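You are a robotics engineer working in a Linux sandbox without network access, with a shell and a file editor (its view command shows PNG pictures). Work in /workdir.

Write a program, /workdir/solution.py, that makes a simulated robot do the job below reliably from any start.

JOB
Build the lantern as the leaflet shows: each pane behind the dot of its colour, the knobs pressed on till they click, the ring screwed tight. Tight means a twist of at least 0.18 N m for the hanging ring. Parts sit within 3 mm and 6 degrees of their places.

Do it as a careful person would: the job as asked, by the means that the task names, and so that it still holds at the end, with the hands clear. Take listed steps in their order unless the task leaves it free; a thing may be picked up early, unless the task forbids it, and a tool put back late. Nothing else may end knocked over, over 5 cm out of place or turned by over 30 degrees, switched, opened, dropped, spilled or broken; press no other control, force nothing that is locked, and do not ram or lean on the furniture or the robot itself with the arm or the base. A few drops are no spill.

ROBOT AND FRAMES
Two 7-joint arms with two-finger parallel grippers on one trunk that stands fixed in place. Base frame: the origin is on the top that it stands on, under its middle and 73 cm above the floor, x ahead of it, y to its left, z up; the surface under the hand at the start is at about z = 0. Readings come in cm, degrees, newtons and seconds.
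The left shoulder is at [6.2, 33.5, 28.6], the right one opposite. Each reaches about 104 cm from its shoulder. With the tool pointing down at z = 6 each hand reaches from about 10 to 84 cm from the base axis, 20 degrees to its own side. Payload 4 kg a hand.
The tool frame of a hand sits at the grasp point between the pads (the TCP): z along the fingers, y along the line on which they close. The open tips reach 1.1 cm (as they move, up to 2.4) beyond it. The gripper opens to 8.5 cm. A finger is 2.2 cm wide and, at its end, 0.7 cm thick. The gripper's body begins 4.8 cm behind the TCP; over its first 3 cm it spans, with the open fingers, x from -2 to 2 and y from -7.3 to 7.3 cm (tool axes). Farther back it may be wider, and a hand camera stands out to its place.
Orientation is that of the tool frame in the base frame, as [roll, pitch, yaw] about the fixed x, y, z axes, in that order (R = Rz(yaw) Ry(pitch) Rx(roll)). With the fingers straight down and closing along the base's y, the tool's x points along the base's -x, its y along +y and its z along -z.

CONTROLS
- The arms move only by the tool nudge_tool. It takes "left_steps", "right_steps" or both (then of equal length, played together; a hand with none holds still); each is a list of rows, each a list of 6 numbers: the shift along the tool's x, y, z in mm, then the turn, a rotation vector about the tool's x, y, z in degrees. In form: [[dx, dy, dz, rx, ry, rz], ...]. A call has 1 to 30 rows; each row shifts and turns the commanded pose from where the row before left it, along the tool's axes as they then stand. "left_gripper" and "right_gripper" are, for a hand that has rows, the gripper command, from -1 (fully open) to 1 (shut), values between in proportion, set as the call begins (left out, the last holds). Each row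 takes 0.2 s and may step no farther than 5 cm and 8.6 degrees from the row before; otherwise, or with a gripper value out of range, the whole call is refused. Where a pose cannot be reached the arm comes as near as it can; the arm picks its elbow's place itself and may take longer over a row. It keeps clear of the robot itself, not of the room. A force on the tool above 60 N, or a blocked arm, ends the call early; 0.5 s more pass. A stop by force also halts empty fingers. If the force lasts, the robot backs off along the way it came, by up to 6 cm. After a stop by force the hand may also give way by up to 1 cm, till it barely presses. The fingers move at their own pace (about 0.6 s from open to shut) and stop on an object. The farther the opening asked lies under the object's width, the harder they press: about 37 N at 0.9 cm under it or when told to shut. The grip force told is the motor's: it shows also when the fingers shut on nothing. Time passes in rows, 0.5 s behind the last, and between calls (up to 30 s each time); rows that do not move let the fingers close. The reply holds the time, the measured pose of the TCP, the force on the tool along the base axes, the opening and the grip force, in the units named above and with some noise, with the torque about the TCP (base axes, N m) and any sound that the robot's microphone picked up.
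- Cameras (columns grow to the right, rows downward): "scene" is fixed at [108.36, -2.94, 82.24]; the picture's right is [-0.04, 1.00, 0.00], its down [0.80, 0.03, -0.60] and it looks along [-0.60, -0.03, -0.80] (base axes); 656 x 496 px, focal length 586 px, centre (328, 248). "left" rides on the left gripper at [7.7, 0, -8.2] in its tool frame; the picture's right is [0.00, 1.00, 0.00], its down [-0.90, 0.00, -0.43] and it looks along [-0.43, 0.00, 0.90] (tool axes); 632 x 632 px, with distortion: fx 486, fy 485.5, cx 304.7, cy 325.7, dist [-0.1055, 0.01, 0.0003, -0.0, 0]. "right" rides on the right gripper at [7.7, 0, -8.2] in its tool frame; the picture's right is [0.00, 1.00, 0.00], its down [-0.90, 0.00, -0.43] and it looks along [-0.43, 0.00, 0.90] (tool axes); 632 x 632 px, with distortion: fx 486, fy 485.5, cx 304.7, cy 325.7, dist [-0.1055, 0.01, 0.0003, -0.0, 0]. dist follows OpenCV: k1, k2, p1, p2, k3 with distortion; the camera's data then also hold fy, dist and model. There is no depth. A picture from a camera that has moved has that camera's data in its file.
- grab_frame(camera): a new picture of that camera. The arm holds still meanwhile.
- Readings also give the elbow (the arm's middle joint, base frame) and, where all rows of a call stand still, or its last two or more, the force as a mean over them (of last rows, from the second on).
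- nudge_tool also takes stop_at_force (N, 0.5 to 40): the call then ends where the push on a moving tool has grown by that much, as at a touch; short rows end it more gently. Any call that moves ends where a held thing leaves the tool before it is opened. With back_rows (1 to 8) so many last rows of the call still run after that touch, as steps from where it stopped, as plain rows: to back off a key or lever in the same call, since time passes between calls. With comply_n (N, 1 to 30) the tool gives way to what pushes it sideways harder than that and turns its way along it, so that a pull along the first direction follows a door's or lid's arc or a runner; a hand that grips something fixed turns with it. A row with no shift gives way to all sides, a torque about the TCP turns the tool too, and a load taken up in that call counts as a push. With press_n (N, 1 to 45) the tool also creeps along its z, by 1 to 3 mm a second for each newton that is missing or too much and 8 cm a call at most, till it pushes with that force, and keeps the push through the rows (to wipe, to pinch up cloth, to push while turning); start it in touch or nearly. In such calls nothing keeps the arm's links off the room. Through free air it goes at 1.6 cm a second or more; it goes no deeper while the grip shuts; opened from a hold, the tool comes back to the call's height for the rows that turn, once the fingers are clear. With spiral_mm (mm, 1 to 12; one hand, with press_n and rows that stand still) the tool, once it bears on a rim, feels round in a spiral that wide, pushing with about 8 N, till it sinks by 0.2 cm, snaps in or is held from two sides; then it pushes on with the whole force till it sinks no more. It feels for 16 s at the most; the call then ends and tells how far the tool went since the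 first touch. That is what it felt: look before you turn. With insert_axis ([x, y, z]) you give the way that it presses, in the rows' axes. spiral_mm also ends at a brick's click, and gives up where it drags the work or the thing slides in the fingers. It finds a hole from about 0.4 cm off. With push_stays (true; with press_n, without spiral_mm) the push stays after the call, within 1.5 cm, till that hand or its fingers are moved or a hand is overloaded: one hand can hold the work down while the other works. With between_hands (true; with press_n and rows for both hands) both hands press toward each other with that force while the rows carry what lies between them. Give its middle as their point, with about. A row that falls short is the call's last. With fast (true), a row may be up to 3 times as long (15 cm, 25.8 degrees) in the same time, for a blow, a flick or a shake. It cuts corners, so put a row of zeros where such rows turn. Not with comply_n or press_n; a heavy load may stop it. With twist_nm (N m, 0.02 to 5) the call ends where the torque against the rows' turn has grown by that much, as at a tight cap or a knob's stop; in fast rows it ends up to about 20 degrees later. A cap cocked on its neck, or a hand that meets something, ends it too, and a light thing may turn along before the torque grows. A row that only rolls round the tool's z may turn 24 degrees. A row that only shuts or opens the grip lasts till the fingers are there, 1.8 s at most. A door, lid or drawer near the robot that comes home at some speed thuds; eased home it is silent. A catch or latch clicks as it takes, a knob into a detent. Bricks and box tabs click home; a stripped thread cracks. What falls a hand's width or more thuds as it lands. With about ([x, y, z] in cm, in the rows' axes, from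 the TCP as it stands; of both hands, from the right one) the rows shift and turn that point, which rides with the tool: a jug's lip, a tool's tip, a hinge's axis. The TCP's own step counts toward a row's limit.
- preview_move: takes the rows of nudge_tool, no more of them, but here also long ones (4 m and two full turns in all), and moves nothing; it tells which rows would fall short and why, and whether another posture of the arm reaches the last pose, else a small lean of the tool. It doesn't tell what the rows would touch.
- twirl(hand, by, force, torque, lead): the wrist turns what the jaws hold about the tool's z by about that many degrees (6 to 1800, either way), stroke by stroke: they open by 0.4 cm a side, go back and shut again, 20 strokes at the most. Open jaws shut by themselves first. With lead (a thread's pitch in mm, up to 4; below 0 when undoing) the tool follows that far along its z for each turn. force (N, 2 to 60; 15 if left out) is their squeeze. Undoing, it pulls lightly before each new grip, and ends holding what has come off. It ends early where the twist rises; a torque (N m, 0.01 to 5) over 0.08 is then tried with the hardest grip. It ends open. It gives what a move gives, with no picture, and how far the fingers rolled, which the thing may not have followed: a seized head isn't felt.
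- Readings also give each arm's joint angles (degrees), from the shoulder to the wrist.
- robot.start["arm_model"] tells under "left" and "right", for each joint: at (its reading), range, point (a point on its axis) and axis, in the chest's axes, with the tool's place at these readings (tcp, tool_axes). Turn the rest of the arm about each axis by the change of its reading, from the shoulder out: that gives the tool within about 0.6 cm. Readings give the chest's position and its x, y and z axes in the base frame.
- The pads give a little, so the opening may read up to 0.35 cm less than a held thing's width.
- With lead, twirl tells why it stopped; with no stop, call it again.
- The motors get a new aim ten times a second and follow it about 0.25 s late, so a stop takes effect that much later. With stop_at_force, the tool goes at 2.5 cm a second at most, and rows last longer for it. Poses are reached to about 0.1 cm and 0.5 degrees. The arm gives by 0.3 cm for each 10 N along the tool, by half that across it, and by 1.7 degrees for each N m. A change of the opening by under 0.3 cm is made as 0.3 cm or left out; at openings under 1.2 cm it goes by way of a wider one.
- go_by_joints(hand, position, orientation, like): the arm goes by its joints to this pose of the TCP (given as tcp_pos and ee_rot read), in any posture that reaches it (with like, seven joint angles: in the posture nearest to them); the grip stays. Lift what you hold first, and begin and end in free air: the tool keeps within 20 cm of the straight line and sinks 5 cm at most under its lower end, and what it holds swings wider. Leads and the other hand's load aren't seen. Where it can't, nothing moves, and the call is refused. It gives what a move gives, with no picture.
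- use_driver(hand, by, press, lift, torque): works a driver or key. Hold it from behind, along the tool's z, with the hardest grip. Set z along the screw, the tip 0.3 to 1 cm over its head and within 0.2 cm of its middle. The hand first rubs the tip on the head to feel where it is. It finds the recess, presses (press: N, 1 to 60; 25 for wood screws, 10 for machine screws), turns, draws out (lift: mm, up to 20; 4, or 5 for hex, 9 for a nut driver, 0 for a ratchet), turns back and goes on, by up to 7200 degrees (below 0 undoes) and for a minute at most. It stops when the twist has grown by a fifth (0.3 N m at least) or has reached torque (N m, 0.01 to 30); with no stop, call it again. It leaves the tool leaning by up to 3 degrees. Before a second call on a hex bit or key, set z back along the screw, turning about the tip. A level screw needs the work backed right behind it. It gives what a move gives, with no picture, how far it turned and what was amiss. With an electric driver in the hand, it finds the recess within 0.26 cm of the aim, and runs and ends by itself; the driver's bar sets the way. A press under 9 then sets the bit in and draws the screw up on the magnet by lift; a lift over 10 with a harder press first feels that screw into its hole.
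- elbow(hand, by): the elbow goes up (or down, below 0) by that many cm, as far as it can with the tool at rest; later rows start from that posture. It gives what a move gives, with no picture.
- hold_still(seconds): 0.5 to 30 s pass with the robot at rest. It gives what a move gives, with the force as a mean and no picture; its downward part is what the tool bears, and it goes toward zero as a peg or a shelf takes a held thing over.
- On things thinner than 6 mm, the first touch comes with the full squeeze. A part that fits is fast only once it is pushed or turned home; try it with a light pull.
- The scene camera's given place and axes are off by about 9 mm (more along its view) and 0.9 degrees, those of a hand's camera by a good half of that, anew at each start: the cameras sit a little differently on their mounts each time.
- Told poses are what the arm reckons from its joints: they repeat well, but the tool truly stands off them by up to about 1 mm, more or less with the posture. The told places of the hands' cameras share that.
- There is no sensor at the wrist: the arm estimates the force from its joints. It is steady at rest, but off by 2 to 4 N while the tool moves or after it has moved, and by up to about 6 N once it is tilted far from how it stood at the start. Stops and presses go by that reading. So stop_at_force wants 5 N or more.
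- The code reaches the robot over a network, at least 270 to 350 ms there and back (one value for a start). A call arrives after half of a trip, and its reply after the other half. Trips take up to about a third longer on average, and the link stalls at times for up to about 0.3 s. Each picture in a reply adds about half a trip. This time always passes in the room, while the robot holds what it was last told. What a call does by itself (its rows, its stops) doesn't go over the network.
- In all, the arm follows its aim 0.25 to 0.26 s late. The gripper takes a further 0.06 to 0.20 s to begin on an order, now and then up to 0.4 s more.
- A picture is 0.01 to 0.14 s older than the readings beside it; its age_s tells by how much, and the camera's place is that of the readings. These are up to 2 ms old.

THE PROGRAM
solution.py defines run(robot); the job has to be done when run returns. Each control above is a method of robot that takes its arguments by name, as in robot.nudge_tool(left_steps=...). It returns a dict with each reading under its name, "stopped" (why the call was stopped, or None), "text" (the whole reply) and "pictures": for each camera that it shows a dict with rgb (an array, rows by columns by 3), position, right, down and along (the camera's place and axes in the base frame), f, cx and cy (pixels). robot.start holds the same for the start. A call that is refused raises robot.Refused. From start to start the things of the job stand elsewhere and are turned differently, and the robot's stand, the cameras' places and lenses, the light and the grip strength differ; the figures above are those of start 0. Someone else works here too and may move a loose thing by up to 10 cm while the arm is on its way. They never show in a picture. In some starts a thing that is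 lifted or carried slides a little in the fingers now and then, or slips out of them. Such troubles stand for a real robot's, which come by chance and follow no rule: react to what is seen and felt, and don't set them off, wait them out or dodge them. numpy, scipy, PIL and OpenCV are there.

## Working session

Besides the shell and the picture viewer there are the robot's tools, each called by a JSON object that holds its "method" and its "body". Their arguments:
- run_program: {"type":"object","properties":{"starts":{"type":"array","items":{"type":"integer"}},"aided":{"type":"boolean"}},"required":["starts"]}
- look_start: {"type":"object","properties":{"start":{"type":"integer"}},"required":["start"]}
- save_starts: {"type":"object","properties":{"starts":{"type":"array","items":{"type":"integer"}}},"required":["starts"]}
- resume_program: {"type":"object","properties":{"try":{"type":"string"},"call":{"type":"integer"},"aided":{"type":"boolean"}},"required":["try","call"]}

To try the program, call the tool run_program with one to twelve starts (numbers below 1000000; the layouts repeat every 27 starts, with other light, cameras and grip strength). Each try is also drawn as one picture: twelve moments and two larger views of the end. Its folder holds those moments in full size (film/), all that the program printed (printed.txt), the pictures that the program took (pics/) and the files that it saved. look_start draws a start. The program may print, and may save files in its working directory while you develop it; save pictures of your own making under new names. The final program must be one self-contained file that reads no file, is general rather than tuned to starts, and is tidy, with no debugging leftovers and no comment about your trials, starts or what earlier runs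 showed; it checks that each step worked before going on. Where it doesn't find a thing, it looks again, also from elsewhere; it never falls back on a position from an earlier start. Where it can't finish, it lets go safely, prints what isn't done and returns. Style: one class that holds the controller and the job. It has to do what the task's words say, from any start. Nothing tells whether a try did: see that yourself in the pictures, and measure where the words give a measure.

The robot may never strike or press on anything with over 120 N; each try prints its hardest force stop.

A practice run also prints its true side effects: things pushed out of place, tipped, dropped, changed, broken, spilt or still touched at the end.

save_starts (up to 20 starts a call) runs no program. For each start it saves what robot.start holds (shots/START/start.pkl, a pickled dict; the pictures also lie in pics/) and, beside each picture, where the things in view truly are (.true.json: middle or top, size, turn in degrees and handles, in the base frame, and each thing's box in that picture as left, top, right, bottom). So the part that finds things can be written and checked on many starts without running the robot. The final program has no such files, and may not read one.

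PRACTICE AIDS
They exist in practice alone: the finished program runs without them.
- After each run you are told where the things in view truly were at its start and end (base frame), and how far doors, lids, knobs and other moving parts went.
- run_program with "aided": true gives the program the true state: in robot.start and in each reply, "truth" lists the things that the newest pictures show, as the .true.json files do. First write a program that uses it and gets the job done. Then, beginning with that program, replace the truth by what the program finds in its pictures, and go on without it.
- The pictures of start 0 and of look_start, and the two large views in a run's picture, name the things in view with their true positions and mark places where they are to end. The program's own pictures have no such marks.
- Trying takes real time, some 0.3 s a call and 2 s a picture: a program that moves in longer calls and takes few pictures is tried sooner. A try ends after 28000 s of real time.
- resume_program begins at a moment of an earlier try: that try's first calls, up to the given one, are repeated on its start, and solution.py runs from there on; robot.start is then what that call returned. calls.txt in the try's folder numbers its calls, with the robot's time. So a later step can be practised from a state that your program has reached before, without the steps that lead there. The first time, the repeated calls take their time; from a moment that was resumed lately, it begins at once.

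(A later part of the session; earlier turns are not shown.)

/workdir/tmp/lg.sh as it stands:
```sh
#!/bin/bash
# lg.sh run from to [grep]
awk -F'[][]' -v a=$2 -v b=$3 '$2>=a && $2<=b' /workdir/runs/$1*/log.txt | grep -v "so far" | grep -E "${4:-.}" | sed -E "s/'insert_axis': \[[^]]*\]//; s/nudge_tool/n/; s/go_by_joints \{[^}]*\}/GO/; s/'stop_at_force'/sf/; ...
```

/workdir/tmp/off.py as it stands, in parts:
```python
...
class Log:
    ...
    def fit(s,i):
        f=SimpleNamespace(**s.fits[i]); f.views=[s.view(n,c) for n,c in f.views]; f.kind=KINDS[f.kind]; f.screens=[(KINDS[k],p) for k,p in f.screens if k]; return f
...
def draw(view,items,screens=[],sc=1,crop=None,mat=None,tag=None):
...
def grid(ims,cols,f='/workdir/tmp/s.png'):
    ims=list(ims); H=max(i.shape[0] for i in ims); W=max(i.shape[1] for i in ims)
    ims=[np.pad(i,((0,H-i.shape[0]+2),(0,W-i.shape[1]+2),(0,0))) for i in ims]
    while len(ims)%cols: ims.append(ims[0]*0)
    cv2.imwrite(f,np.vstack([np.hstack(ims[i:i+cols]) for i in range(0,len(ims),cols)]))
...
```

```bash
cd /workdir; W=190 tmp/lg.sh 020_start21 322 425 | grep -v "GO t" | cut -c1-190 | head -120
```

```text
[322] n {sf: 10} t 845.4 [72.97 -17.03 18.18] [179.9 -15.0 -42.3] F [-0.4 -1.6 2.2] T [0.36 -0.11 0.3] w 1.92 
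[323] fit#428 yellow pane v[319 323] q 0.85 d [ 0.19 0.17 -0.14] [ 0.6 -0.7 -0.3] -> (74.46 -17.96 0.66 tilt 0.9 yaw 137.2 ax -137)
[323] fit#429 yellow pane v[319 323] q 0.71 d [-0.03 -0.07 -0.02] [ 0. -0. 0.4] -> (74.36 -18.10 0.78 tilt 0.0 yaw 137.6 ax -100)
[324] n {sf: 10} t 848.0 [73.48 -17.4 15.62] [-178.9 -15.0 -43.1] F [0.2 0.1 2.0] T [0.13 0.1 0.08] w 1.92 
[325] n {sf: 7.0} t 850.1 [73.99 -17.83 13.23] [-178.9 -15.0 -43.1] F [-0.6 -1.0 1.4] T [0.33 -0.27 0.13] w 1.92 
[326] n {'right_gripper': 1.0} t 851.7 [73.98 -17.88 13.21] [-179.1 -15.0 -43.0] F [-1.5 -1.7 1.5] T [0.31 -0.24 0.17] w 0.28 
[327] n {sf: 10} t 853.9 [73.98 -17.88 16.21] [-178.9 -15.0 -43.1] F [-0.6 -1.8 0.1] T [0.27 -0.18 -0.05] w 0.28 
[327] = take yellow pane width 0.28 hold [-2.85 -0.01 12.23] 
[328] n {} t 856.6 [73.96 -17.86 30.63] [-179.0 -15.0 -43.1] F [-0.6 0.6 0.0] T [-0.07 -0.18 -0.09] w 0.28 
[330] fit#430 yellow pane v[330] q 0.28 d [ 0. -0.01 0. ] [-0. -0. 0.3] -> (36.42 0.83 20.12 tilt 0.3 yaw 104.2 ax -59)
[330] fit#431 yellow pane v[330] q 0.23 d [-0.05 0. 0.07] [ 0. -0.1 0. ] -> (36.41 0.86 20.04 tilt 0.4 yaw 104.1 ax -66)
[330] fit#432 frame v[330] q 0.91 d [-0.01 -0. -0.01] [-0. 0. -0.5] -> (43.82 -3.30 -0.01 tilt 0.0 yaw 126.1 ax 24)
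[331] n {sf: 10} t 865.6 [37.76 -4.31 28.96] [-179.9 -15.1 -76.1] F [0.7 -1.2 1.5] T [0.21 -0.05 -0.04] w 0.28 
[332] n {sf: 10} t 867.8 [37.77 -4.35 26.12] [179.9 -14.9 -76.3] F [-0.3 -0.8 1.3] T [0.2 -0.17 -0.01] w 0.28 
[333] fit#433 yellow pane v[333] q 0.44 d [0. 0.01 0. ] [-0. -0. 0.2] -> (37.84 -4.73 13.57 tilt 0.0 yaw 103.5 ax -88)
[333] fit#434 yellow pane v[333] q 0.47 d [-0.04 -0. 0.16] [-0. -0.1 0. ] -> (37.84 -4.74 13.40 tilt 0.2 yaw 103.5 ax -81)
[333] fit#435 frame v[330 333] q 0.94 d [ 0.01 -0.01 -0.01] [-0.1 0. 0. ] -> (43.83 -3.30 -0.01 tilt 0.1 yaw 126.1 ax 81)
[334] n {sf: 10} t 869.7 [37.76 -4.36 25.45] [179.9 -14.9 -76.3] F [-0.9 -1.1 0.7] T [0.29 -0.25 0.1] w 0.28 
[334] = aim 
[335] n {sf: 7.0} t 875.6 [37.78 -4.34 15.26] [179.9 -14.9 -76.3] F [0.1 -0.1 2.4] T [0.34 0.06 0.02] w 0.28 stopped in row 25 (right hand): FORCE
[335] = slide_on yellow pane short [-0.02 -0. 0.91] 
[336] n {'right_gripper': 0.69} t 877.4 [37.74 -4.46 15.25] [179.9 -14.9 -76.3] F [0.3 -1.6 1.8] T [0.41 0.09 0.03] w 1.28 
[337] n {} t 878.8 [37.56 -3.74 18.12] [179.9 -14.8 -76.3] F [-0.3 -0.9 -0.1] T [0.16 -0.26 -0.18] w 1.28 
[338] n {} t 880.5 [37.65 -3.69 20.85] [179.9 -14.8 -76.3] F [-0.3 -1.5 -0.2] T [0.0 -0.2 -0.17] w 1.28 
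[342] fit#436 frame v[340 342] q 0.88 d [-0. 0.03 -0.04] [ 0. 0.1 -0. ] -> (43.82 -3.27 -0.04 tilt 0.1 yaw 126.1 ax -5)
[342] fit#437 yellow pane v[340 342] q 0.65 d [ 0.52 0.14 -0.23] [ 0.8 -2.6 0.4] -> (38.39 -4.58 1.55 tilt 2.7 yaw 103.9 ax -162)
[342] fit#438 yellow pane v[340 342] q 0.48 d [ 0.1 0.11 -0.08] [ 1.3 -1.6 2. ] -> (37.97 -4.61 2.29 tilt 2.0 yaw 105.5 ax -140)
[342] fit#439 yellow pane v[340 342] q 0.37 d [-0.05 -0.04 -0.19] [-0.3 0. -1.3] -> (37.81 -4.76 2.79 tilt 0.3 yaw 102.2 ax 81)
[342] fit#440 yellow pane v[340 342] q 0.38 d [-0.1 -0.03 -0.69] [ 1. 0.1 -1.5] -> (37.76 -4.75 2.88 tilt 1.0 yaw 102.0 ax -87)
[342] fit#441 yellow pane v[340 342] q 0.18 d [-0.28 -0.06 -0.16] [ 0.3 1.3 -0.5] -> (37.59 -4.77 4.02 tilt 1.3 yaw 103.0 ax -13)
[342] fit#442 yellow pane v[340 342] q 0.17 d [ 0.01 0.01 -0.2 ] [ 0.7 -0.6 -0.4] -> (37.88 -4.71 4.57 tilt 0.9 yaw 103.1 ax -128)
[342] fit#443 yellow pane v[340 342] q 0.15 d [-0.11 0.02 -0.13] [ 0.8 0.3 -0.3] -> (37.76 -4.70 5.24 tilt 0.9 yaw 103.2 ax -73)
[342] fit#444 yellow pane v[340 342] q 0.15 d [-0.19 -0.04 -0.18] [ 0.5 0.9 -0.6] -> (37.68 -4.76 5.79 tilt 1.0 yaw 102.9 ax -29)
[342] fit#445 yellow pane v[340 342] q 0.13 d [-0.29 -0.08 -0.2 ] [ 0.1 1.8 -0.3] -> (37.57 -4.80 6.37 tilt 1.8 yaw 103.2 ax -4)
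[342] fit#446 yellow pane v[340 342] q 0.15 d [-0.13 0. 0.05] [ 1. 0.5 -0.2] -> (37.74 -4.72 7.23 tilt 1.1 yaw 103.3 ax -62)
[342] fit#447 yellow pane v[340 342] q 0.15 d [-0.18 -0.05 -0.28] [ 0.4 1.1 -0.4] -> (37.68 -4.77 7.49 tilt 1.2 yaw 103.1 ax -18)
[342] fit#448 yellow pane v[340 342] q 0.15 d [-0.25 -0.04 -0.34] [ 0.5 2. -0.1] -> (37.62 -4.76 8.03 tilt 2.0 yaw 103.4 ax -15)
[342] fit#449 yellow pane v[340 342] q 0.13 d [-0.09 -0.03 -0.16] [ 0.9 0.4 -0.1] -> (37.77 -4.75 8.81 tilt 0.9 yaw 103.4 ax -67)
[342] fit#450 yellow pane v[340 342] q 0.14 d [-0.15 -0.05 -0.2 ] [0.7 1.1 0.1] -> (37.72 -4.77 9.37 tilt 1.3 yaw 103.6 ax -32)
[342] fit#451 yellow pane v[340 342] q 0.15 d [-0.01 -0.05 0.27] [ 1.2 -1.2 -0.2] -> (37.86 -4.77 10.44 tilt 1.7 yaw 103.3 ax -135)
[342] fit#452 yellow pane v[340 342] q 0.15 d [-0.11 -0.05 0.12] [1.1 1. 0. ] -> (37.76 -4.77 10.90 tilt 1.5 yaw 103.5 ax -49)
[342] fit#453 yellow pane v[340 342] q 0.15 d [-0.15 -0.1 -0.01] [0. 2.3 0.2] -> (37.72 -4.82 11.36 tilt 2.3 yaw 103.7 ax -0)
[342] fit#454 yellow pane v[340 342] q 0.12 d [-0.06 -0.09 0.24] [ 0.6 -1.1 0.3] -> (37.81 -4.81 12.21 tilt 1.3 yaw 103.7 ax -152)
[342] fit#455 yellow pane v[340 342] q 0.12 d [-0.06 -0.09 -0.33] [ 0.6 -1.1 0.2] -> (37.81 -4.81 12.24 tilt 1.2 yaw 103.7 ax -152)
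[342] = sits yellow pane False (38.39 -4.58 1.55 tilt 2.7 yaw 103.9 ax -162) q 0.65 views 2 off [ 0.52 0.14 -0.23] 
[344] n {'right_gripper': 1.0} t 901.5 [37.87 -4.75 20.58] [-179.9 -0.1 -179.9] F [-2.0 0.3 -0.2] T [-0.08 -0.28 -0.09] w 0.0 
[345] n {sf: 10} t 903.6 [37.88 -4.8 17.89] [-179.9 -0.1 -179.9] F [-0.7 -0.2 1.0] T [0.09 -0.08 -0.01] w 0.0 
[346] n {sf: 7.0} t 906.5 [37.93 -4.72 16.17] [179.9 0.1 -179.9] F [-0.5 -0.2 1.2] T [0.02 -0.09 0.04] w 0.0 stopped in row 11 (right hand): FORCE
[347] n {'press_n': 18 } t 908.1 [38.02 -4.68 16.17] [179.7 0.4 -179.9] F [-1.9 -2.9 18.7] T [0.01 -0.06 0.02] w 0.0 
[348] n {'press_n': 18 } t 909.7 [38.01 -4.68 16.17] [179.6 0.5 -179.9] F [-1.3 -1.3 18.3] T [0.06 -0.1 0.0] w 0.0 
[349] n {'press_n': 18 } t 911.3 [38.0 -4.69 16.17] [179.5 0.6 -179.9] F [-1.2 0.3 18.0] T [0.05 -0.13 0.0] w 0.0 
[350] n {'press_n': 18 } t 913.0 [37.89 -4.72 16.16] [179.5 0.7 -179.9] F [0.8 -0.2 17.6] T [0.06 -0.18 -0.03] w 0.0 
[351] n {'press_n': 18 } t 914.6 [37.9 -4.74 16.16] [179.5 0.6 -179.9] F [-0.6 0.4 17.8] T [0.08 -0.09 -0.05] w 0.0 
[352] n {} t 916.2 [37.76 -4.92 20.26] [179.9 0.4 -179.9] F [-0.7 -0.4 0.2] T [0.04 -0.14 -0.13] w 0.0 
[352] = push_home yellow pane clicked False 
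[356] fit#456 frame v[354 356] q 0.81 d [-0.04 0.02 0. ] [ 0. 0.1 -0.1] -> (43.79 -3.25 0.00 tilt 0.1 yaw 126.0 ax -9)
[356] fit#457 yellow pane v[354 356] q 0.58 d [ 0.11 -0. 0.04] [ 0.2 -0.8 1.2] -> (37.94 -4.69 1.85 tilt 0.8 yaw 105.1 ax -164)
[356] fit#458 yellow pane v[354 356] q 0.57 d [ 0.11 0. -0.55] [ 0.2 -0.8 1.1] -> (37.94 -4.69 1.86 tilt 0.8 yaw 105.1 ax -162)
[356] fit#459 yellow pane v[354 356] q 0.62 d [ 0.04 0.19 -0.76] [-0.2 -2.1 1.6] -> (37.87 -4.50 2.25 tilt 2.1 yaw 105.5 ax 176)
[356] fit#460 yellow pane v[354 356] q 0.63 d [ 0.04 0.17 -1.29] [-0.4 -2.4 1.7] -> (37.87 -4.52 2.32 tilt 2.4 yaw 105.6 ax 170)
[356] fit#461 yellow pane v[354 356] q 0.32 d [-0.44 0.41 -0.4 ] [-0.2 -1. 4.9] -> (37.39 -4.28 3.81 tilt 1.0 yaw 108.8 ax 172)
[356] fit#462 yellow pane v[354 356] q 0.24 d [-0.42 -0.1 -0.34] [-1.4 0.8 3.3] -> (37.41 -4.79 4.47 tilt 1.7 yaw 107.3 ax 61)
[356] fit#463 yellow pane v[354 356] q 0.17 d [-0.13 -0.08 -0.33] [-0.3 0.2 2.2] -> (37.70 -4.77 5.08 tilt 0.4 yaw 106.1 ax 49)
[356] fit#464 yellow pane v[354 356] q 0.20 d [-0.19 -0.02 -0.23] [-0.7 -0.3 2.4] -> (37.64 -4.71 5.78 tilt 0.7 yaw 106.3 ax 114)
[356] fit#465 yellow pane v[354 356] q 0.20 d [-0.22 -0.04 -0.25] [-0.7 0.2 2.4] -> (37.61 -4.73 6.36 tilt 0.7 yaw 106.4 ax 73)
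[356] fit#466 yellow pane v[354 356] q 0.19 d [-0.2 -0.08 -0.38] [0.1 1.5 2.5] -> (37.63 -4.77 6.83 tilt 1.5 yaw 106.4 ax -2)
[356] fit#467 yellow pane v[354 356] q 0.21 d [-0.18 -0.04 -0.16] [-1. -0.3 2.3] -> (37.65 -4.73 7.65 tilt 1.0 yaw 106.3 ax 109)
[356] fit#468 yellow pane v[354 356] q 0.19 d [-0.2 0.02 -0.26] [-0.8 -0.6 2.3] -> (37.62 -4.67 8.15 tilt 1.0 yaw 106.3 ax 127)
[356] fit#469 yellow pane v[354 356] q 0.19 d [0.03 0.02 0.01] [-0.6 -3.5 2.1] -> (37.86 -4.67 9.02 tilt 3.5 yaw 106.0 ax 171)
[356] fit#470 yellow pane v[354 356] q 0.19 d [-0.16 0.02 -0.08] [-0.6 -0.9 2.1] -> (37.67 -4.67 9.53 tilt 1.1 yaw 106.0 ax 146)
[356] fit#471 yellow pane v[354 356] q 0.21 d [-0.25 -0.02 -0.26] [-1.5 0.4 2.8] -> (37.58 -4.71 9.96 tilt 1.5 yaw 106.7 ax 75)
[356] fit#472 yellow pane v[354 356] q 0.20 d [-0.24 0. -0.28] [-1. 0.8 2.6] -> (37.59 -4.69 10.53 tilt 1.3 yaw 106.5 ax 54)
[356] fit#473 yellow pane v[354 356] q 0.22 d [-0.23 0.03 -0.26] [-0.6 0.7 2.4] -> (37.59 -4.66 11.15 tilt 0.9 yaw 106.3 ax 39)
[356] fit#474 yellow pane v[354 356] q 0.21 d [-0.23 0.04 -0.27] [-0.4 1. 2.5] -> (37.60 -4.65 11.74 tilt 1.1 yaw 106.4 ax 25)
[356] fit#475 yellow pane v[354 356] q 0.23 d [ 0.24 -0.25 0.26] [-0.3 -0.5 2.6] -> (38.07 -4.94 12.87 tilt 0.6 yaw 106.5 ax 156)
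[356] = sits yellow pane False (37.87 -4.52 2.32 tilt 2.4 yaw 105.6 ax 170) q 0.63 views 2 off [0.04 0.17 0.51] 
[356] PRINT yellow pane: it does not sit right
[356] = let_go 
[356] CHECKPOINT yellow pane
[356] = plan yellow pane cost 1.94 right h 11.0 hold [-0.4 0. 12.62] axis [-0. 0. -1.] 
[357] n {'right_gripper': -1.0} t 939.3 [31.88 0.33 28.47] [179.9 14.6 139.8] F [-0.4 -0.2 1.4] T [0.04 -0.21 -0.01] w 8.52 
[359] fit#476 yellow pane v[359] q 0.54 d [ 0.65 -0.37 -0. ] [-0. 0. -1.8] -> (38.52 -4.89 2.32 tilt 2.4 yaw 103.8 ax 168)
[361] n {'right_gripper': 0.55} t 954.1 [37.94 -5.09 19.91] [-177.6 -0.9 -76.2] F [-0.7 -0.7 1.0] T [0.04 -0.15 -0.01] w 1.88 
[362] fit#477 yellow pane v[359 362] q 0.82 d [-0.74 -0.28 -0.56] [-1.3 2.6 0. ] -> (37.78 -5.16 1.76 tilt 1.8 yaw 103.9 ax 82)
[363] n {sf: 10} t 956.8 [37.91 -5.04 16.92] [179.2 -1.7 -76.1] F [-0.5 -1.0 1.0] T [0.0 -0.27 0.01] w 1.88 
[364] n {sf: 7.0} t 958.8 [37.9 -5.15 14.36] [179.2 -1.7 -76.1] F [-0.6 -0.6 1.5] T [0.17 -0.23 0.04] w 1.88 
[365] n {'right_gripper': 1.0} t 960.6 [37.93 -5.14 14.39] [179.5 -1.7 -76.1] F [0.5 -0.6 1.1] T [0.2 -0.27 0.03] w 0.28 
[366] n {sf: 10} t 962.9 [37.95 -5.06 17.42] [179.5 -1.7 -76.2] F [1.0 0.7 -0.7] T [-0.04 -0.18 -0.07] w 0.28 
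[366] = take yellow pane width 0.28 hold [-0.39 0.04 12.63] 
[367] n {} t 965.4 [37.91 -5.08 30.92] [179.3 -1.7 -76.1] F [-0.5 -0.4 -0.1] T [0.15 -0.33 -0.13] w 0.28 
[369] fit#478 yellow pane v[369] q 0.44 d [-0. -0.06 0. ] [ 0.2 -0. 0.2] -> (36.48 1.09 20.41 tilt 0.3 yaw 103.2 ax 99)
[369] fit#479 yellow pane v[369] q 0.52 d [-0.44 0.01 0.05] [ 0.1 -2.2 -0.4] -> (36.37 1.52 20.36 tilt 1.9 yaw 103.6 ax -79)
[369] fit#480 frame v[369] q 0.93 d [ 0.07 -0.01 -0.01] [-0. 0. 0.] -> (43.86 -3.27 -0.01 tilt 0.0 yaw 126.1 ax 87)
[370] n {sf: 10} t 971.2 [37.98 -5.06 29.0] [-179.9 0.1 -76.2] F [-0.4 0.1 1.1] T [-0.04 -0.14 0.02] w 0.28 
[371] n {sf: 10} t 973.4 [37.98 -5.08 26.21] [-179.9 0.1 -76.2] F [0.2 -0.3 0.9] T [0.04 -0.04 0.06] w 0.28 
[372] fit#481 yellow pane v[372] q 0.45 d [-0. 0.01 -0. ] [ 0.2 -0. -0.1] -> (37.92 -4.67 13.58 tilt 0.3 yaw 103.7 ax -146)
[372] fit#482 yellow pane v[372] q 0.46 d [-0.07 0.01 0. ] [-0. -0.3 -0.2] -> (37.89 -4.61 13.58 tilt 0.5 yaw 103.8 ax -102)
[372] fit#483 frame v[369 372] q 0.95 d [-0.01 -0.01 0.02] [-0.1 -0. -0. ] -> (43.85 -3.28 0.02 tilt 0.1 yaw 126.0 ax 106)
[373] n {sf: 10} t 975.2 [37.97 -5.08 25.48] [-179.9 0.1 -76.2] F [-0.9 0.0 1.3] T [-0.04 -0.14 0.03] w 0.28 
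[373] = aim 
[374] n {sf: 7.0} t 976.7 [38.07 -5.03 25.09] [-179.9 0.1 -76.2] F [0.0 -0.2 1.5] T [0.02 0.02 0.01] w 0.28 stopped in row 3 (right hand): FORCE
[375] n {'press_n': 8  'spiral_mm': 3} t 994.2 [38.19 -4.81 25.03] [179.8 0.4 -74.5] F [-2.2 -1.0 6.9] T [0.29 -0.27 0.0] w 0.28 
[375] TEXT the right tool went since the first touch: [0.13 0.2 -0.06]
[376] n {sf: 7.0} t 995.6 [38.15 -4.82 25.05] [179.9 0.0 -75.3] F [-0.9 -0.5 1.9] T [0.14 -0.21 -0.03] w 0.28 stopped in row 3 (right hand): FORCE
[376] = slide_on yellow pane short [ 0.16 0.24 10.61] 
[377] n {} t 996.8 [38.13 -4.86 27.01] [-180.0 0.0 -75.3] F [-0.9 0.2 0.3] T [0.23 -0.29 -0.26] w 0.28 
[378] n {} t 998.3 [38.13 -4.82 30.86] [-180.0 0.0 -75.3] F [-0.7 -0.1 1.2] T [0.19 -0.36 -0.26] w 0.28 
[380] fit#484 yellow pane v[380] q 0.36 d [ 0. -0.04 -0. ] [-0. -0. 0.3] -> (36.46 1.11 20.47 tilt 0.4 yaw 103.4 ax 72)
[380] fit#485 yellow pane v[380] q 0.46 d [-0.21 0.03 0.01] [ 0. -1. -0.5] -> (36.38 1.31 20.46 tilt 0.8 yaw 103.9 ax -62)
[380] fit#486 frame v[380] q 0.93 d [-0.03 0. -0.01] [-0. 0. 0.] -> (43.83 -3.28 -0.01 tilt 0.0 yaw 126.0 ax 33)
[381] n {sf: 10} t 1004.2 [37.98 -5.08 29.02] [179.8 -0.2 -76.2] F [-2.1 0.0 0.9] T [0.08 -0.36 0.07] w 0.28 
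[382] n {sf: 10} t 1006.4 [37.88 -5.09 26.19] [179.8 -0.2 -76.2] F [-1.6 -2.4 2.1] T [0.47 -0.55 0.08] w 0.28 
[383] fit#487 yellow pane v[383] q 0.45 d [-0. 0.07 0. ] [-0.1 -0. -0.6] -> (37.74 -4.77 13.56 tilt 0.3 yaw 104.0 ax 55)
[383] fit#488 yellow pane v[383] q 0.44 d [ 0. 0. -0.04] [0. 0. 0.2] -> (37.74 -4.77 13.60 tilt 0.3 yaw 103.9 ax 59)
[383] fit#489 frame v[380 383] q 0.95 d [ 0. -0.01 0.01] [-0.1 -0. -0. ] -> (43.83 -3.29 0.01 tilt 0.1 yaw 126.0 ax 90)
[384] n {sf: 10} t 1008.2 [37.96 -5.05 25.56] [179.8 -0.2 -76.7] F [-1.2 -0.3 0.8] T [0.23 -0.44 0.02] w 0.28 
[384] = aim 
[385] n {sf: 7.0} t 1009.7 [37.99 -5.07 25.03] [179.8 -0.2 -76.7] F [-0.6 -1.0 1.4] T [0.37 -0.22 0.01] w 0.28 stopped in row 3 (right hand): FORCE
[386] n {'press_n': 8  'spiral_mm': 3} t 1027.2 [38.13 -4.88 25.01] [179.9 0.0 -74.8] F [-2.4 -3.1 7.9] T [-0.13 -0.34 0.12] w 0.28 
[386] TEXT the right tool went since the first touch: [0.1 0.16 -0.04]
```

```bash
cd /workdir; W=190 tmp/lg.sh 020_start15 150 185 | grep -v "GO t" | cut -c1-190 | head -60
```

```text
[150] n {'right_gripper': 0.69} t 404.6 [43.33 -6.26 14.77] [-179.9 0.0 32.3] F [3.4 0.8 0.2] T [-0.1 0.43 0.13] w 1.28 
[151] n {} t 406.1 [43.34 -6.23 17.82] [-179.9 0.0 32.2] F [2.1 0.8 -1.2] T [-0.04 0.16 -0.23] w 1.28 
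[152] n {} t 407.7 [43.33 -6.24 20.62] [-179.9 0.0 32.2] F [2.5 0.9 -2.1] T [-0.21 0.26 -0.2] w 1.28 
[156] fit#317 frame v[154 156] q 0.75 d [-0.06 0.14 0.01] [-0.1 0.1 -0. ] -> (46.65 -11.46 0.01 tilt 0.1 yaw 100.2 ax 54)
[156] fit#318 red pane v[154 156] q 0.36 d [ 0.17 -0.17 0.13] [-0.9 -0.8 -0.7] -> (43.51 -6.48 1.93 tilt 1.2 yaw 32.0 ax 131)
[156] fit#319 red pane v[154 156] q 0.35 d [ 0.17 -0.17 -0.47] [-0.9 -0.8 -0.7] -> (43.51 -6.48 1.94 tilt 1.2 yaw 32.0 ax 131)
[156] fit#320 red pane v[154 156] q 0.58 d [ 0.17 -0.17 -0.8 ] [-2. -1.4 -0.7] -> (43.51 -6.47 2.20 tilt 2.4 yaw 32.0 ax 125)
[156] fit#321 red pane v[154 156] q 0.26 d [-0.11 0.22 -0.35] [0.6 0.7 0.3] -> (43.23 -6.08 3.26 tilt 0.9 yaw 33.0 ax -42)
[156] fit#322 red pane v[154 156] q 0.15 d [-0.02 0.12 -0.16] [0.1 0.2 0.3] -> (43.31 -6.18 4.05 tilt 0.2 yaw 33.0 ax -15)
[156] fit#323 red pane v[154 156] q 0.14 d [ 0.03 0.06 -0. ] [-0.4 -0.1 0.1] -> (43.36 -6.24 4.80 tilt 0.4 yaw 32.8 ax 104)
[156] fit#324 red pane v[154 156] q 0.14 d [ 0.02 0.03 -0.04] [-0.6 -0.1 0. ] -> (43.36 -6.27 5.37 tilt 0.6 yaw 32.7 ax 98)
[156] fit#325 red pane v[154 156] q 0.15 d [ 0.03 0.05 -0.03] [-0.5 -0.2 0.1] -> (43.36 -6.26 5.97 tilt 0.5 yaw 32.8 ax 107)
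[156] fit#326 red pane v[154 156] q 0.16 d [0.06 0.03 0.19] [-0.9 -0.5 -0.1] -> (43.39 -6.28 6.79 tilt 1.0 yaw 32.6 ax 120)
[156] fit#327 red pane v[154 156] q 0.15 d [-0.05 0.13 -0.2 ] [0.1 0.5 0.1] -> (43.29 -6.18 7.01 tilt 0.5 yaw 32.8 ax -13)
[156] fit#328 red pane v[154 156] q 0.16 d [ 0.03 0.06 -0.2 ] [-0.6 -0.2 0.2] -> (43.36 -6.25 7.60 tilt 0.6 yaw 32.9 ax 108)
[156] fit#329 red pane v[154 156] q 0.16 d [ 0.05 0.07 -0.1 ] [-0.5 -0.5 0.1] -> (43.38 -6.23 8.31 tilt 0.7 yaw 32.8 ax 133)
[156] fit#330 red pane v[154 156] q 0.16 d [ 0.01 0.07 -0.23] [-0.5 0. 0.2] -> (43.34 -6.23 8.77 tilt 0.5 yaw 32.9 ax 86)
[156] fit#331 red pane v[154 156] q 0.16 d [ 0.02 0.09 -0.03] [-0.3 -0.2 0.1] -> (43.36 -6.21 9.57 tilt 0.4 yaw 32.8 ax 126)
[156] fit#332 red pane v[154 156] q 0.17 d [ 0.02 0.1 -0.04] [-0.2 -0.2 -0. ] -> (43.35 -6.20 10.17 tilt 0.3 yaw 32.7 ax 126)
[156] fit#333 red pane v[154 156] q 0.17 d [ 0.03 0.11 -0.04] [ 0.1 -0.3 0.3] -> (43.36 -6.19 10.76 tilt 0.3 yaw 33.0 ax -166)
[156] fit#334 red pane v[154 156] q 0.17 d [ 0. 0.12 -0.18] [0.3 0.2 0.1] -> (43.34 -6.18 11.23 tilt 0.4 yaw 32.7 ax -53)
[156] fit#335 red pane v[154 156] q 0.17 d [ 0.01 0.12 -0.14] [ 0.2 -0.1 0.1] -> (43.35 -6.18 11.87 tilt 0.2 yaw 32.8 ax -104)
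[156] fit#336 red pane v[154 156] q 0.17 d [ 0. 0.13 -0.29] [1.1 0.6 0.3] -> (43.34 -6.18 12.31 tilt 1.2 yaw 33.0 ax -60)
[156] = sits red pane False (43.51 -6.47 2.20 tilt 2.4 yaw 32.0 ax 125) q 0.58 views 2 off [ 0.17 -0.17 0.4 ] 
[158] n {'right_gripper': 1.0} t 431.4 [43.21 -6.06 20.63] [179.9 0.2 149.9] F [2.9 0.8 -0.4] T [-0.19 0.44 0.21] w 0.0 
[159] n {sf: 10} t 433.3 [43.2 -6.06 18.56] [180.0 0.2 150.0] F [3.4 0.0 0.7] T [0.04 0.41 0.16] w 0.0 
[160] n {sf: 7.0} t 436.9 [43.22 -6.07 16.18] [179.9 0.2 150.0] F [1.1 2.7 0.8] T [-0.38 0.1 0.18] w 0.0 stopped in row 13 (right hand): FORCE
[161] n {'press_n': 18 } t 438.6 [43.23 -6.06 16.14] [179.8 0.4 150.0] F [-3.6 -0.4 17.4] T [-0.5 0.16 0.18] w 0.0 
[162] n {'press_n': 18 } t 440.2 [43.21 -6.04 16.14] [179.6 0.5 149.9] F [-1.3 -0.3 16.6] T [-0.47 0.14 0.18] w 0.0 
[163] n {'press_n': 18 } t 441.9 [43.21 -6.05 16.14] [179.5 0.6 149.9] F [-0.5 0.6 17.7] T [-0.46 0.12 0.17] w 0.0 
[164] n {'press_n': 18 } t 443.5 [43.2 -6.02 16.14] [179.5 0.7 149.9] F [1.4 -0.9 17.5] T [-0.5 0.08 0.21] w 0.0 
[165] n {'press_n': 18 } t 445.1 [43.21 -6.04 16.14] [179.5 0.6 149.9] F [-0.5 0.7 17.8] T [-0.47 0.12 0.17] w 0.0 
[166] n {} t 446.8 [42.94 -6.07 20.14] [179.9 0.5 149.9] F [2.5 2.1 -1.0] T [-0.23 0.3 -0.2] w 0.0 
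[166] = push_home red pane clicked False 
[167] n {} t 448.3 [42.94 -6.07 20.59] [180.0 0.4 149.9] F [2.5 0.7 -0.6] T [-0.05 0.24 -0.15] w 0.0 
[171] fit#337 frame v[169 171] q 0.76 d [ 0.01 0.01 -0.02] [-0.1 0.1 -0. ] -> (46.66 -11.45 -0.02 tilt 0.1 yaw 100.2 ax 47)
[171] fit#338 red pane v[169 171] q 0.33 d [ 0.18 -0.17 0.16] [-0.9 -0.8 -0. ] -> (43.53 -6.46 1.94 tilt 1.2 yaw 32.0 ax 130)
[171] fit#339 red pane v[169 171] q 0.32 d [ 0.18 -0.17 -0.44] [-0.9 -0.8 -0. ] -> (43.53 -6.46 1.94 tilt 1.2 yaw 32.0 ax 131)
[171] fit#340 red pane v[169 171] q 0.58 d [ 0.21 -0.14 -0.78] [-2. -1.5 0.1] -> (43.56 -6.44 2.20 tilt 2.5 yaw 32.2 ax 126)
[171] fit#341 red pane v[169 171] q 0.27 d [-0.09 0.22 -0.34] [0.5 0.7 1.2] -> (43.26 -6.07 3.24 tilt 0.9 yaw 33.2 ax -35)
[171] fit#342 red pane v[169 171] q 0.23 d [-0.19 0.35 -0.62] [1.3 1.3 1. ] -> (43.16 -5.94 3.56 tilt 1.8 yaw 33.0 ax -43)
[171] fit#343 red pane v[169 171] q 0.13 d [ 0.02 0.05 -0.01] [-0.6 0. 1. ] -> (43.37 -6.24 4.77 tilt 0.6 yaw 33.0 ax 89)
[171] fit#344 red pane v[169 171] q 0.14 d [ 0.04 0.02 -0.18] [-0.9 -0.1 1. ] -> (43.38 -6.27 5.20 tilt 0.9 yaw 33.0 ax 94)
[171] fit#345 red pane v[169 171] q 0.16 d [ 0.02 0.05 -0.03] [-0.7 0. 1.1] -> (43.37 -6.25 5.95 tilt 0.7 yaw 33.1 ax 88)
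[171] fit#346 red pane v[169 171] q 0.15 d [ 0.04 0.06 -0.03] [-0.7 -0.1 1.3] -> (43.39 -6.23 6.55 tilt 0.7 yaw 33.3 ax 101)
[171] fit#347 red pane v[169 171] q 0.14 d [ 0. 0.06 -0.26] [-0.8 0.3 1.1] -> (43.35 -6.24 6.92 tilt 0.8 yaw 33.2 ax 71)
[171] fit#348 red pane v[169 171] q 0.16 d [ 0.03 0.07 -0.1 ] [-0.7 0.1 1.1] -> (43.38 -6.22 7.68 tilt 0.7 yaw 33.1 ax 86)
[171] fit#349 red pane v[169 171] q 0.16 d [ 0.03 0.1 -0.13] [-0.5 -0.1 1.1] -> (43.38 -6.19 8.25 tilt 0.5 yaw 33.2 ax 97)
[171] fit#350 red pane v[169 171] q 0.16 d [ 0.01 0.09 -0.08] [-0.6 0.3 1.1] -> (43.36 -6.20 8.90 tilt 0.7 yaw 33.1 ax 69)
[171] fit#351 red pane v[169 171] q 0.16 d [ 0.01 0.16 -0.14] [0.3 0.3 1.2] -> (43.36 -6.13 9.44 tilt 0.4 yaw 33.2 ax -45)
[171] fit#352 red pane v[169 171] q 0.16 d [ 0.02 0.13 -0.04] [-0.1 0.2 1.1] -> (43.37 -6.16 10.14 tilt 0.3 yaw 33.2 ax 33)
[171] fit#353 red pane v[169 171] q 0.16 d [ 0.01 0.14 -0.14] [-0. 0.6 1.2] -> (43.35 -6.16 10.64 tilt 0.6 yaw 33.2 ax 2)
[171] fit#354 red pane v[169 171] q 0.17 d [ 0.02 0.15 -0.19] [0.3 0.4 1.1] -> (43.37 -6.15 11.19 tilt 0.5 yaw 33.2 ax -35)
[171] fit#355 red pane v[169 171] q 0.16 d [ 0.02 0.15 -0.16] [0.4 0.5 1.1] -> (43.37 -6.14 11.82 tilt 0.6 yaw 33.2 ax -41)
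[171] fit#356 red pane v[169 171] q 0.18 d [ 0.04 0.13 -0.21] [-0.2 -0.5 1.1] -> (43.39 -6.16 12.37 tilt 0.5 yaw 33.1 ax 162)
[171] = sits red pane False (43.56 -6.44 2.20 tilt 2.5 yaw 32.2 ax 126) q 0.58 views 2 off [ 0.21 -0.14 0.42] 
[171] PRINT red pane: it does not sit right
[171] = let_go 
[171] CHECKPOINT blue pane
[171] = plan blue pane cost 0.79 right h 11.0 hold [ 0. 0. 12.62] axis [-0. 0. -1.] 
```

```bash
cd /workdir; cat > tmp/v1.py <<'E'
exec(open('/workdir/tmp/off.py').read())
ims=[]
for run,idx in (('020_start21',(460,)),('020_start15',(340,))):
    L=Log(run)
    for i in idx:
        f=L.fit(i)
        for v in f.views:
            ims.append(draw(v,[(f.kind,f.out)],f.screens,600,'auto',tag=f'{run} {i}'))
grid(ims,2)
E
python tmp/v1.py; W=190 tmp/lg.sh 020_start15 140 150 | grep -v "GO t" | cut -c1-190 | head -20;  W=190 tmp/lg.sh 020_start15 172 420 'red pane' | grep -v "fit#"| cut -c1-190 | head -20
```

```text
[140] n {'right_gripper': 1.0} t 377.1 [36.38 -34.91 13.41] [-179.9 0.0 91.3] F [2.2 0.3 -0.1] T [0.03 0.44 0.05] w 0.28 
[141] n {sf: 10} t 379.4 [36.43 -34.95 16.42] [179.9 0.0 91.3] F [1.5 0.2 -0.5] T [-0.05 0.12 -0.22] w 0.28 
[141] = take red pane width 0.28 hold [ 0. 0.02 12.61] 
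[142] n {} t 382.1 [36.38 -34.91 30.82] [179.9 0.0 91.2] F [2.8 0.8 -0.9] T [-0.07 0.36 -0.12] w 0.28 
[144] fit#311 red pane v[144] q 0.87 d [-0. 0.04 0. ] [0.1 0. 0.2] -> (38.52 -9.64 20.46 tilt 0.1 yaw 32.6 ax 123)
[144] fit#312 red pane v[144] q 0.89 d [-0.04 0. 0.32] [ 0. -0.2 0.1] -> (38.49 -9.66 20.15 tilt 0.3 yaw 32.5 ax 55)
[144] fit#313 frame v[144] q 0.91 d [-0.06 -0.17 -0.01] [-0. 0. -0.] -> (46.72 -11.62 -0.01 tilt 0.0 yaw 100.3 ax 33)
[145] n {sf: 10} t 392.6 [43.38 -6.44 28.96] [-180.0 0.0 32.6] F [1.5 -0.5 -0.9] T [0.01 -0.01 0.07] w 0.28 
[146] n {sf: 10} t 394.8 [43.41 -6.41 26.13] [-180.0 0.0 32.6] F [2.7 -0.2 0.0] T [0.07 0.28 0.16] w 0.28 
[147] fit#314 red pane v[147] q 0.87 d [ 0. 0.02 -0. ] [-0.1 0. -0.4] -> (43.46 -6.47 13.52 tilt 0.1 yaw 33.0 ax 123)
[147] fit#315 red pane v[147] q 0.92 d [-0.04 0.01 0.49] [ 0. -0.3 -0.1] -> (43.43 -6.50 13.03 tilt 0.3 yaw 33.0 ax 51)
[147] fit#316 frame v[144 147] q 0.89 d [-0. 0.02 -0.01] [-0.1 0. -0.1] -> (46.71 -11.60 -0.01 tilt 0.1 yaw 100.2 ax 81)
[148] n {sf: 10} t 396.8 [43.42 -6.38 25.45] [-180.0 0.0 32.6] F [2.3 0.7 -0.1] T [-0.08 0.32 0.18] w 0.28 
[148] = aim 
[149] n {sf: 7.0} t 402.9 [43.33 -6.26 14.78] [-179.9 0.0 32.3] F [2.3 1.4 0.8] T [-0.05 0.43 0.17] w 0.28 stopped in row 27 (right hand): FORCE
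[149] = slide_on red pane short [-0.04 0.13 0.39] 
[150] n {'right_gripper': 0.69} t 404.6 [43.33 -6.26 14.77] [-179.9 0.0 32.3] F [3.4 0.8 0.2] T [-0.1 0.43 0.13] w 1.28 
[239] CHECKPOINT red pane
[239] = plan red pane cost 0.71 right h 11.0 hold [ 0. 0. 12.62] axis [-0. -0. -1.] 
[251] = take red pane width 0.28 hold [-0.01 0.02 12.63] 
[259] = slide_on red pane short [ 0.07 -0. -0.04] 
[262] = sits red pane True (50.08 -16.61 1.74 tilt 0.4 yaw -148.0 ax -51) q 0.87 views 1 off [ 0.01 0.01 -0. ] 
[262] = install red pane 
[287] CHECKPOINT red pane
[287] = plan red pane cost 1.50 right h 11.0 hold [ 0. -0. 12.62] axis [-0. 0. -1.] 
[298] = take red pane width 0.32 hold [ 0.04 -0.07 12.63] 
[308] = slide_on red pane short [ 0.05 0.14 -0. ] 
[311] = sits red pane True (43.40 -6.32 1.77 tilt 0.0 yaw 32.3 ax 130) q 0.86 views 1 off [-0.01 0.06 -0. ] 
[311] = install red pane 
```

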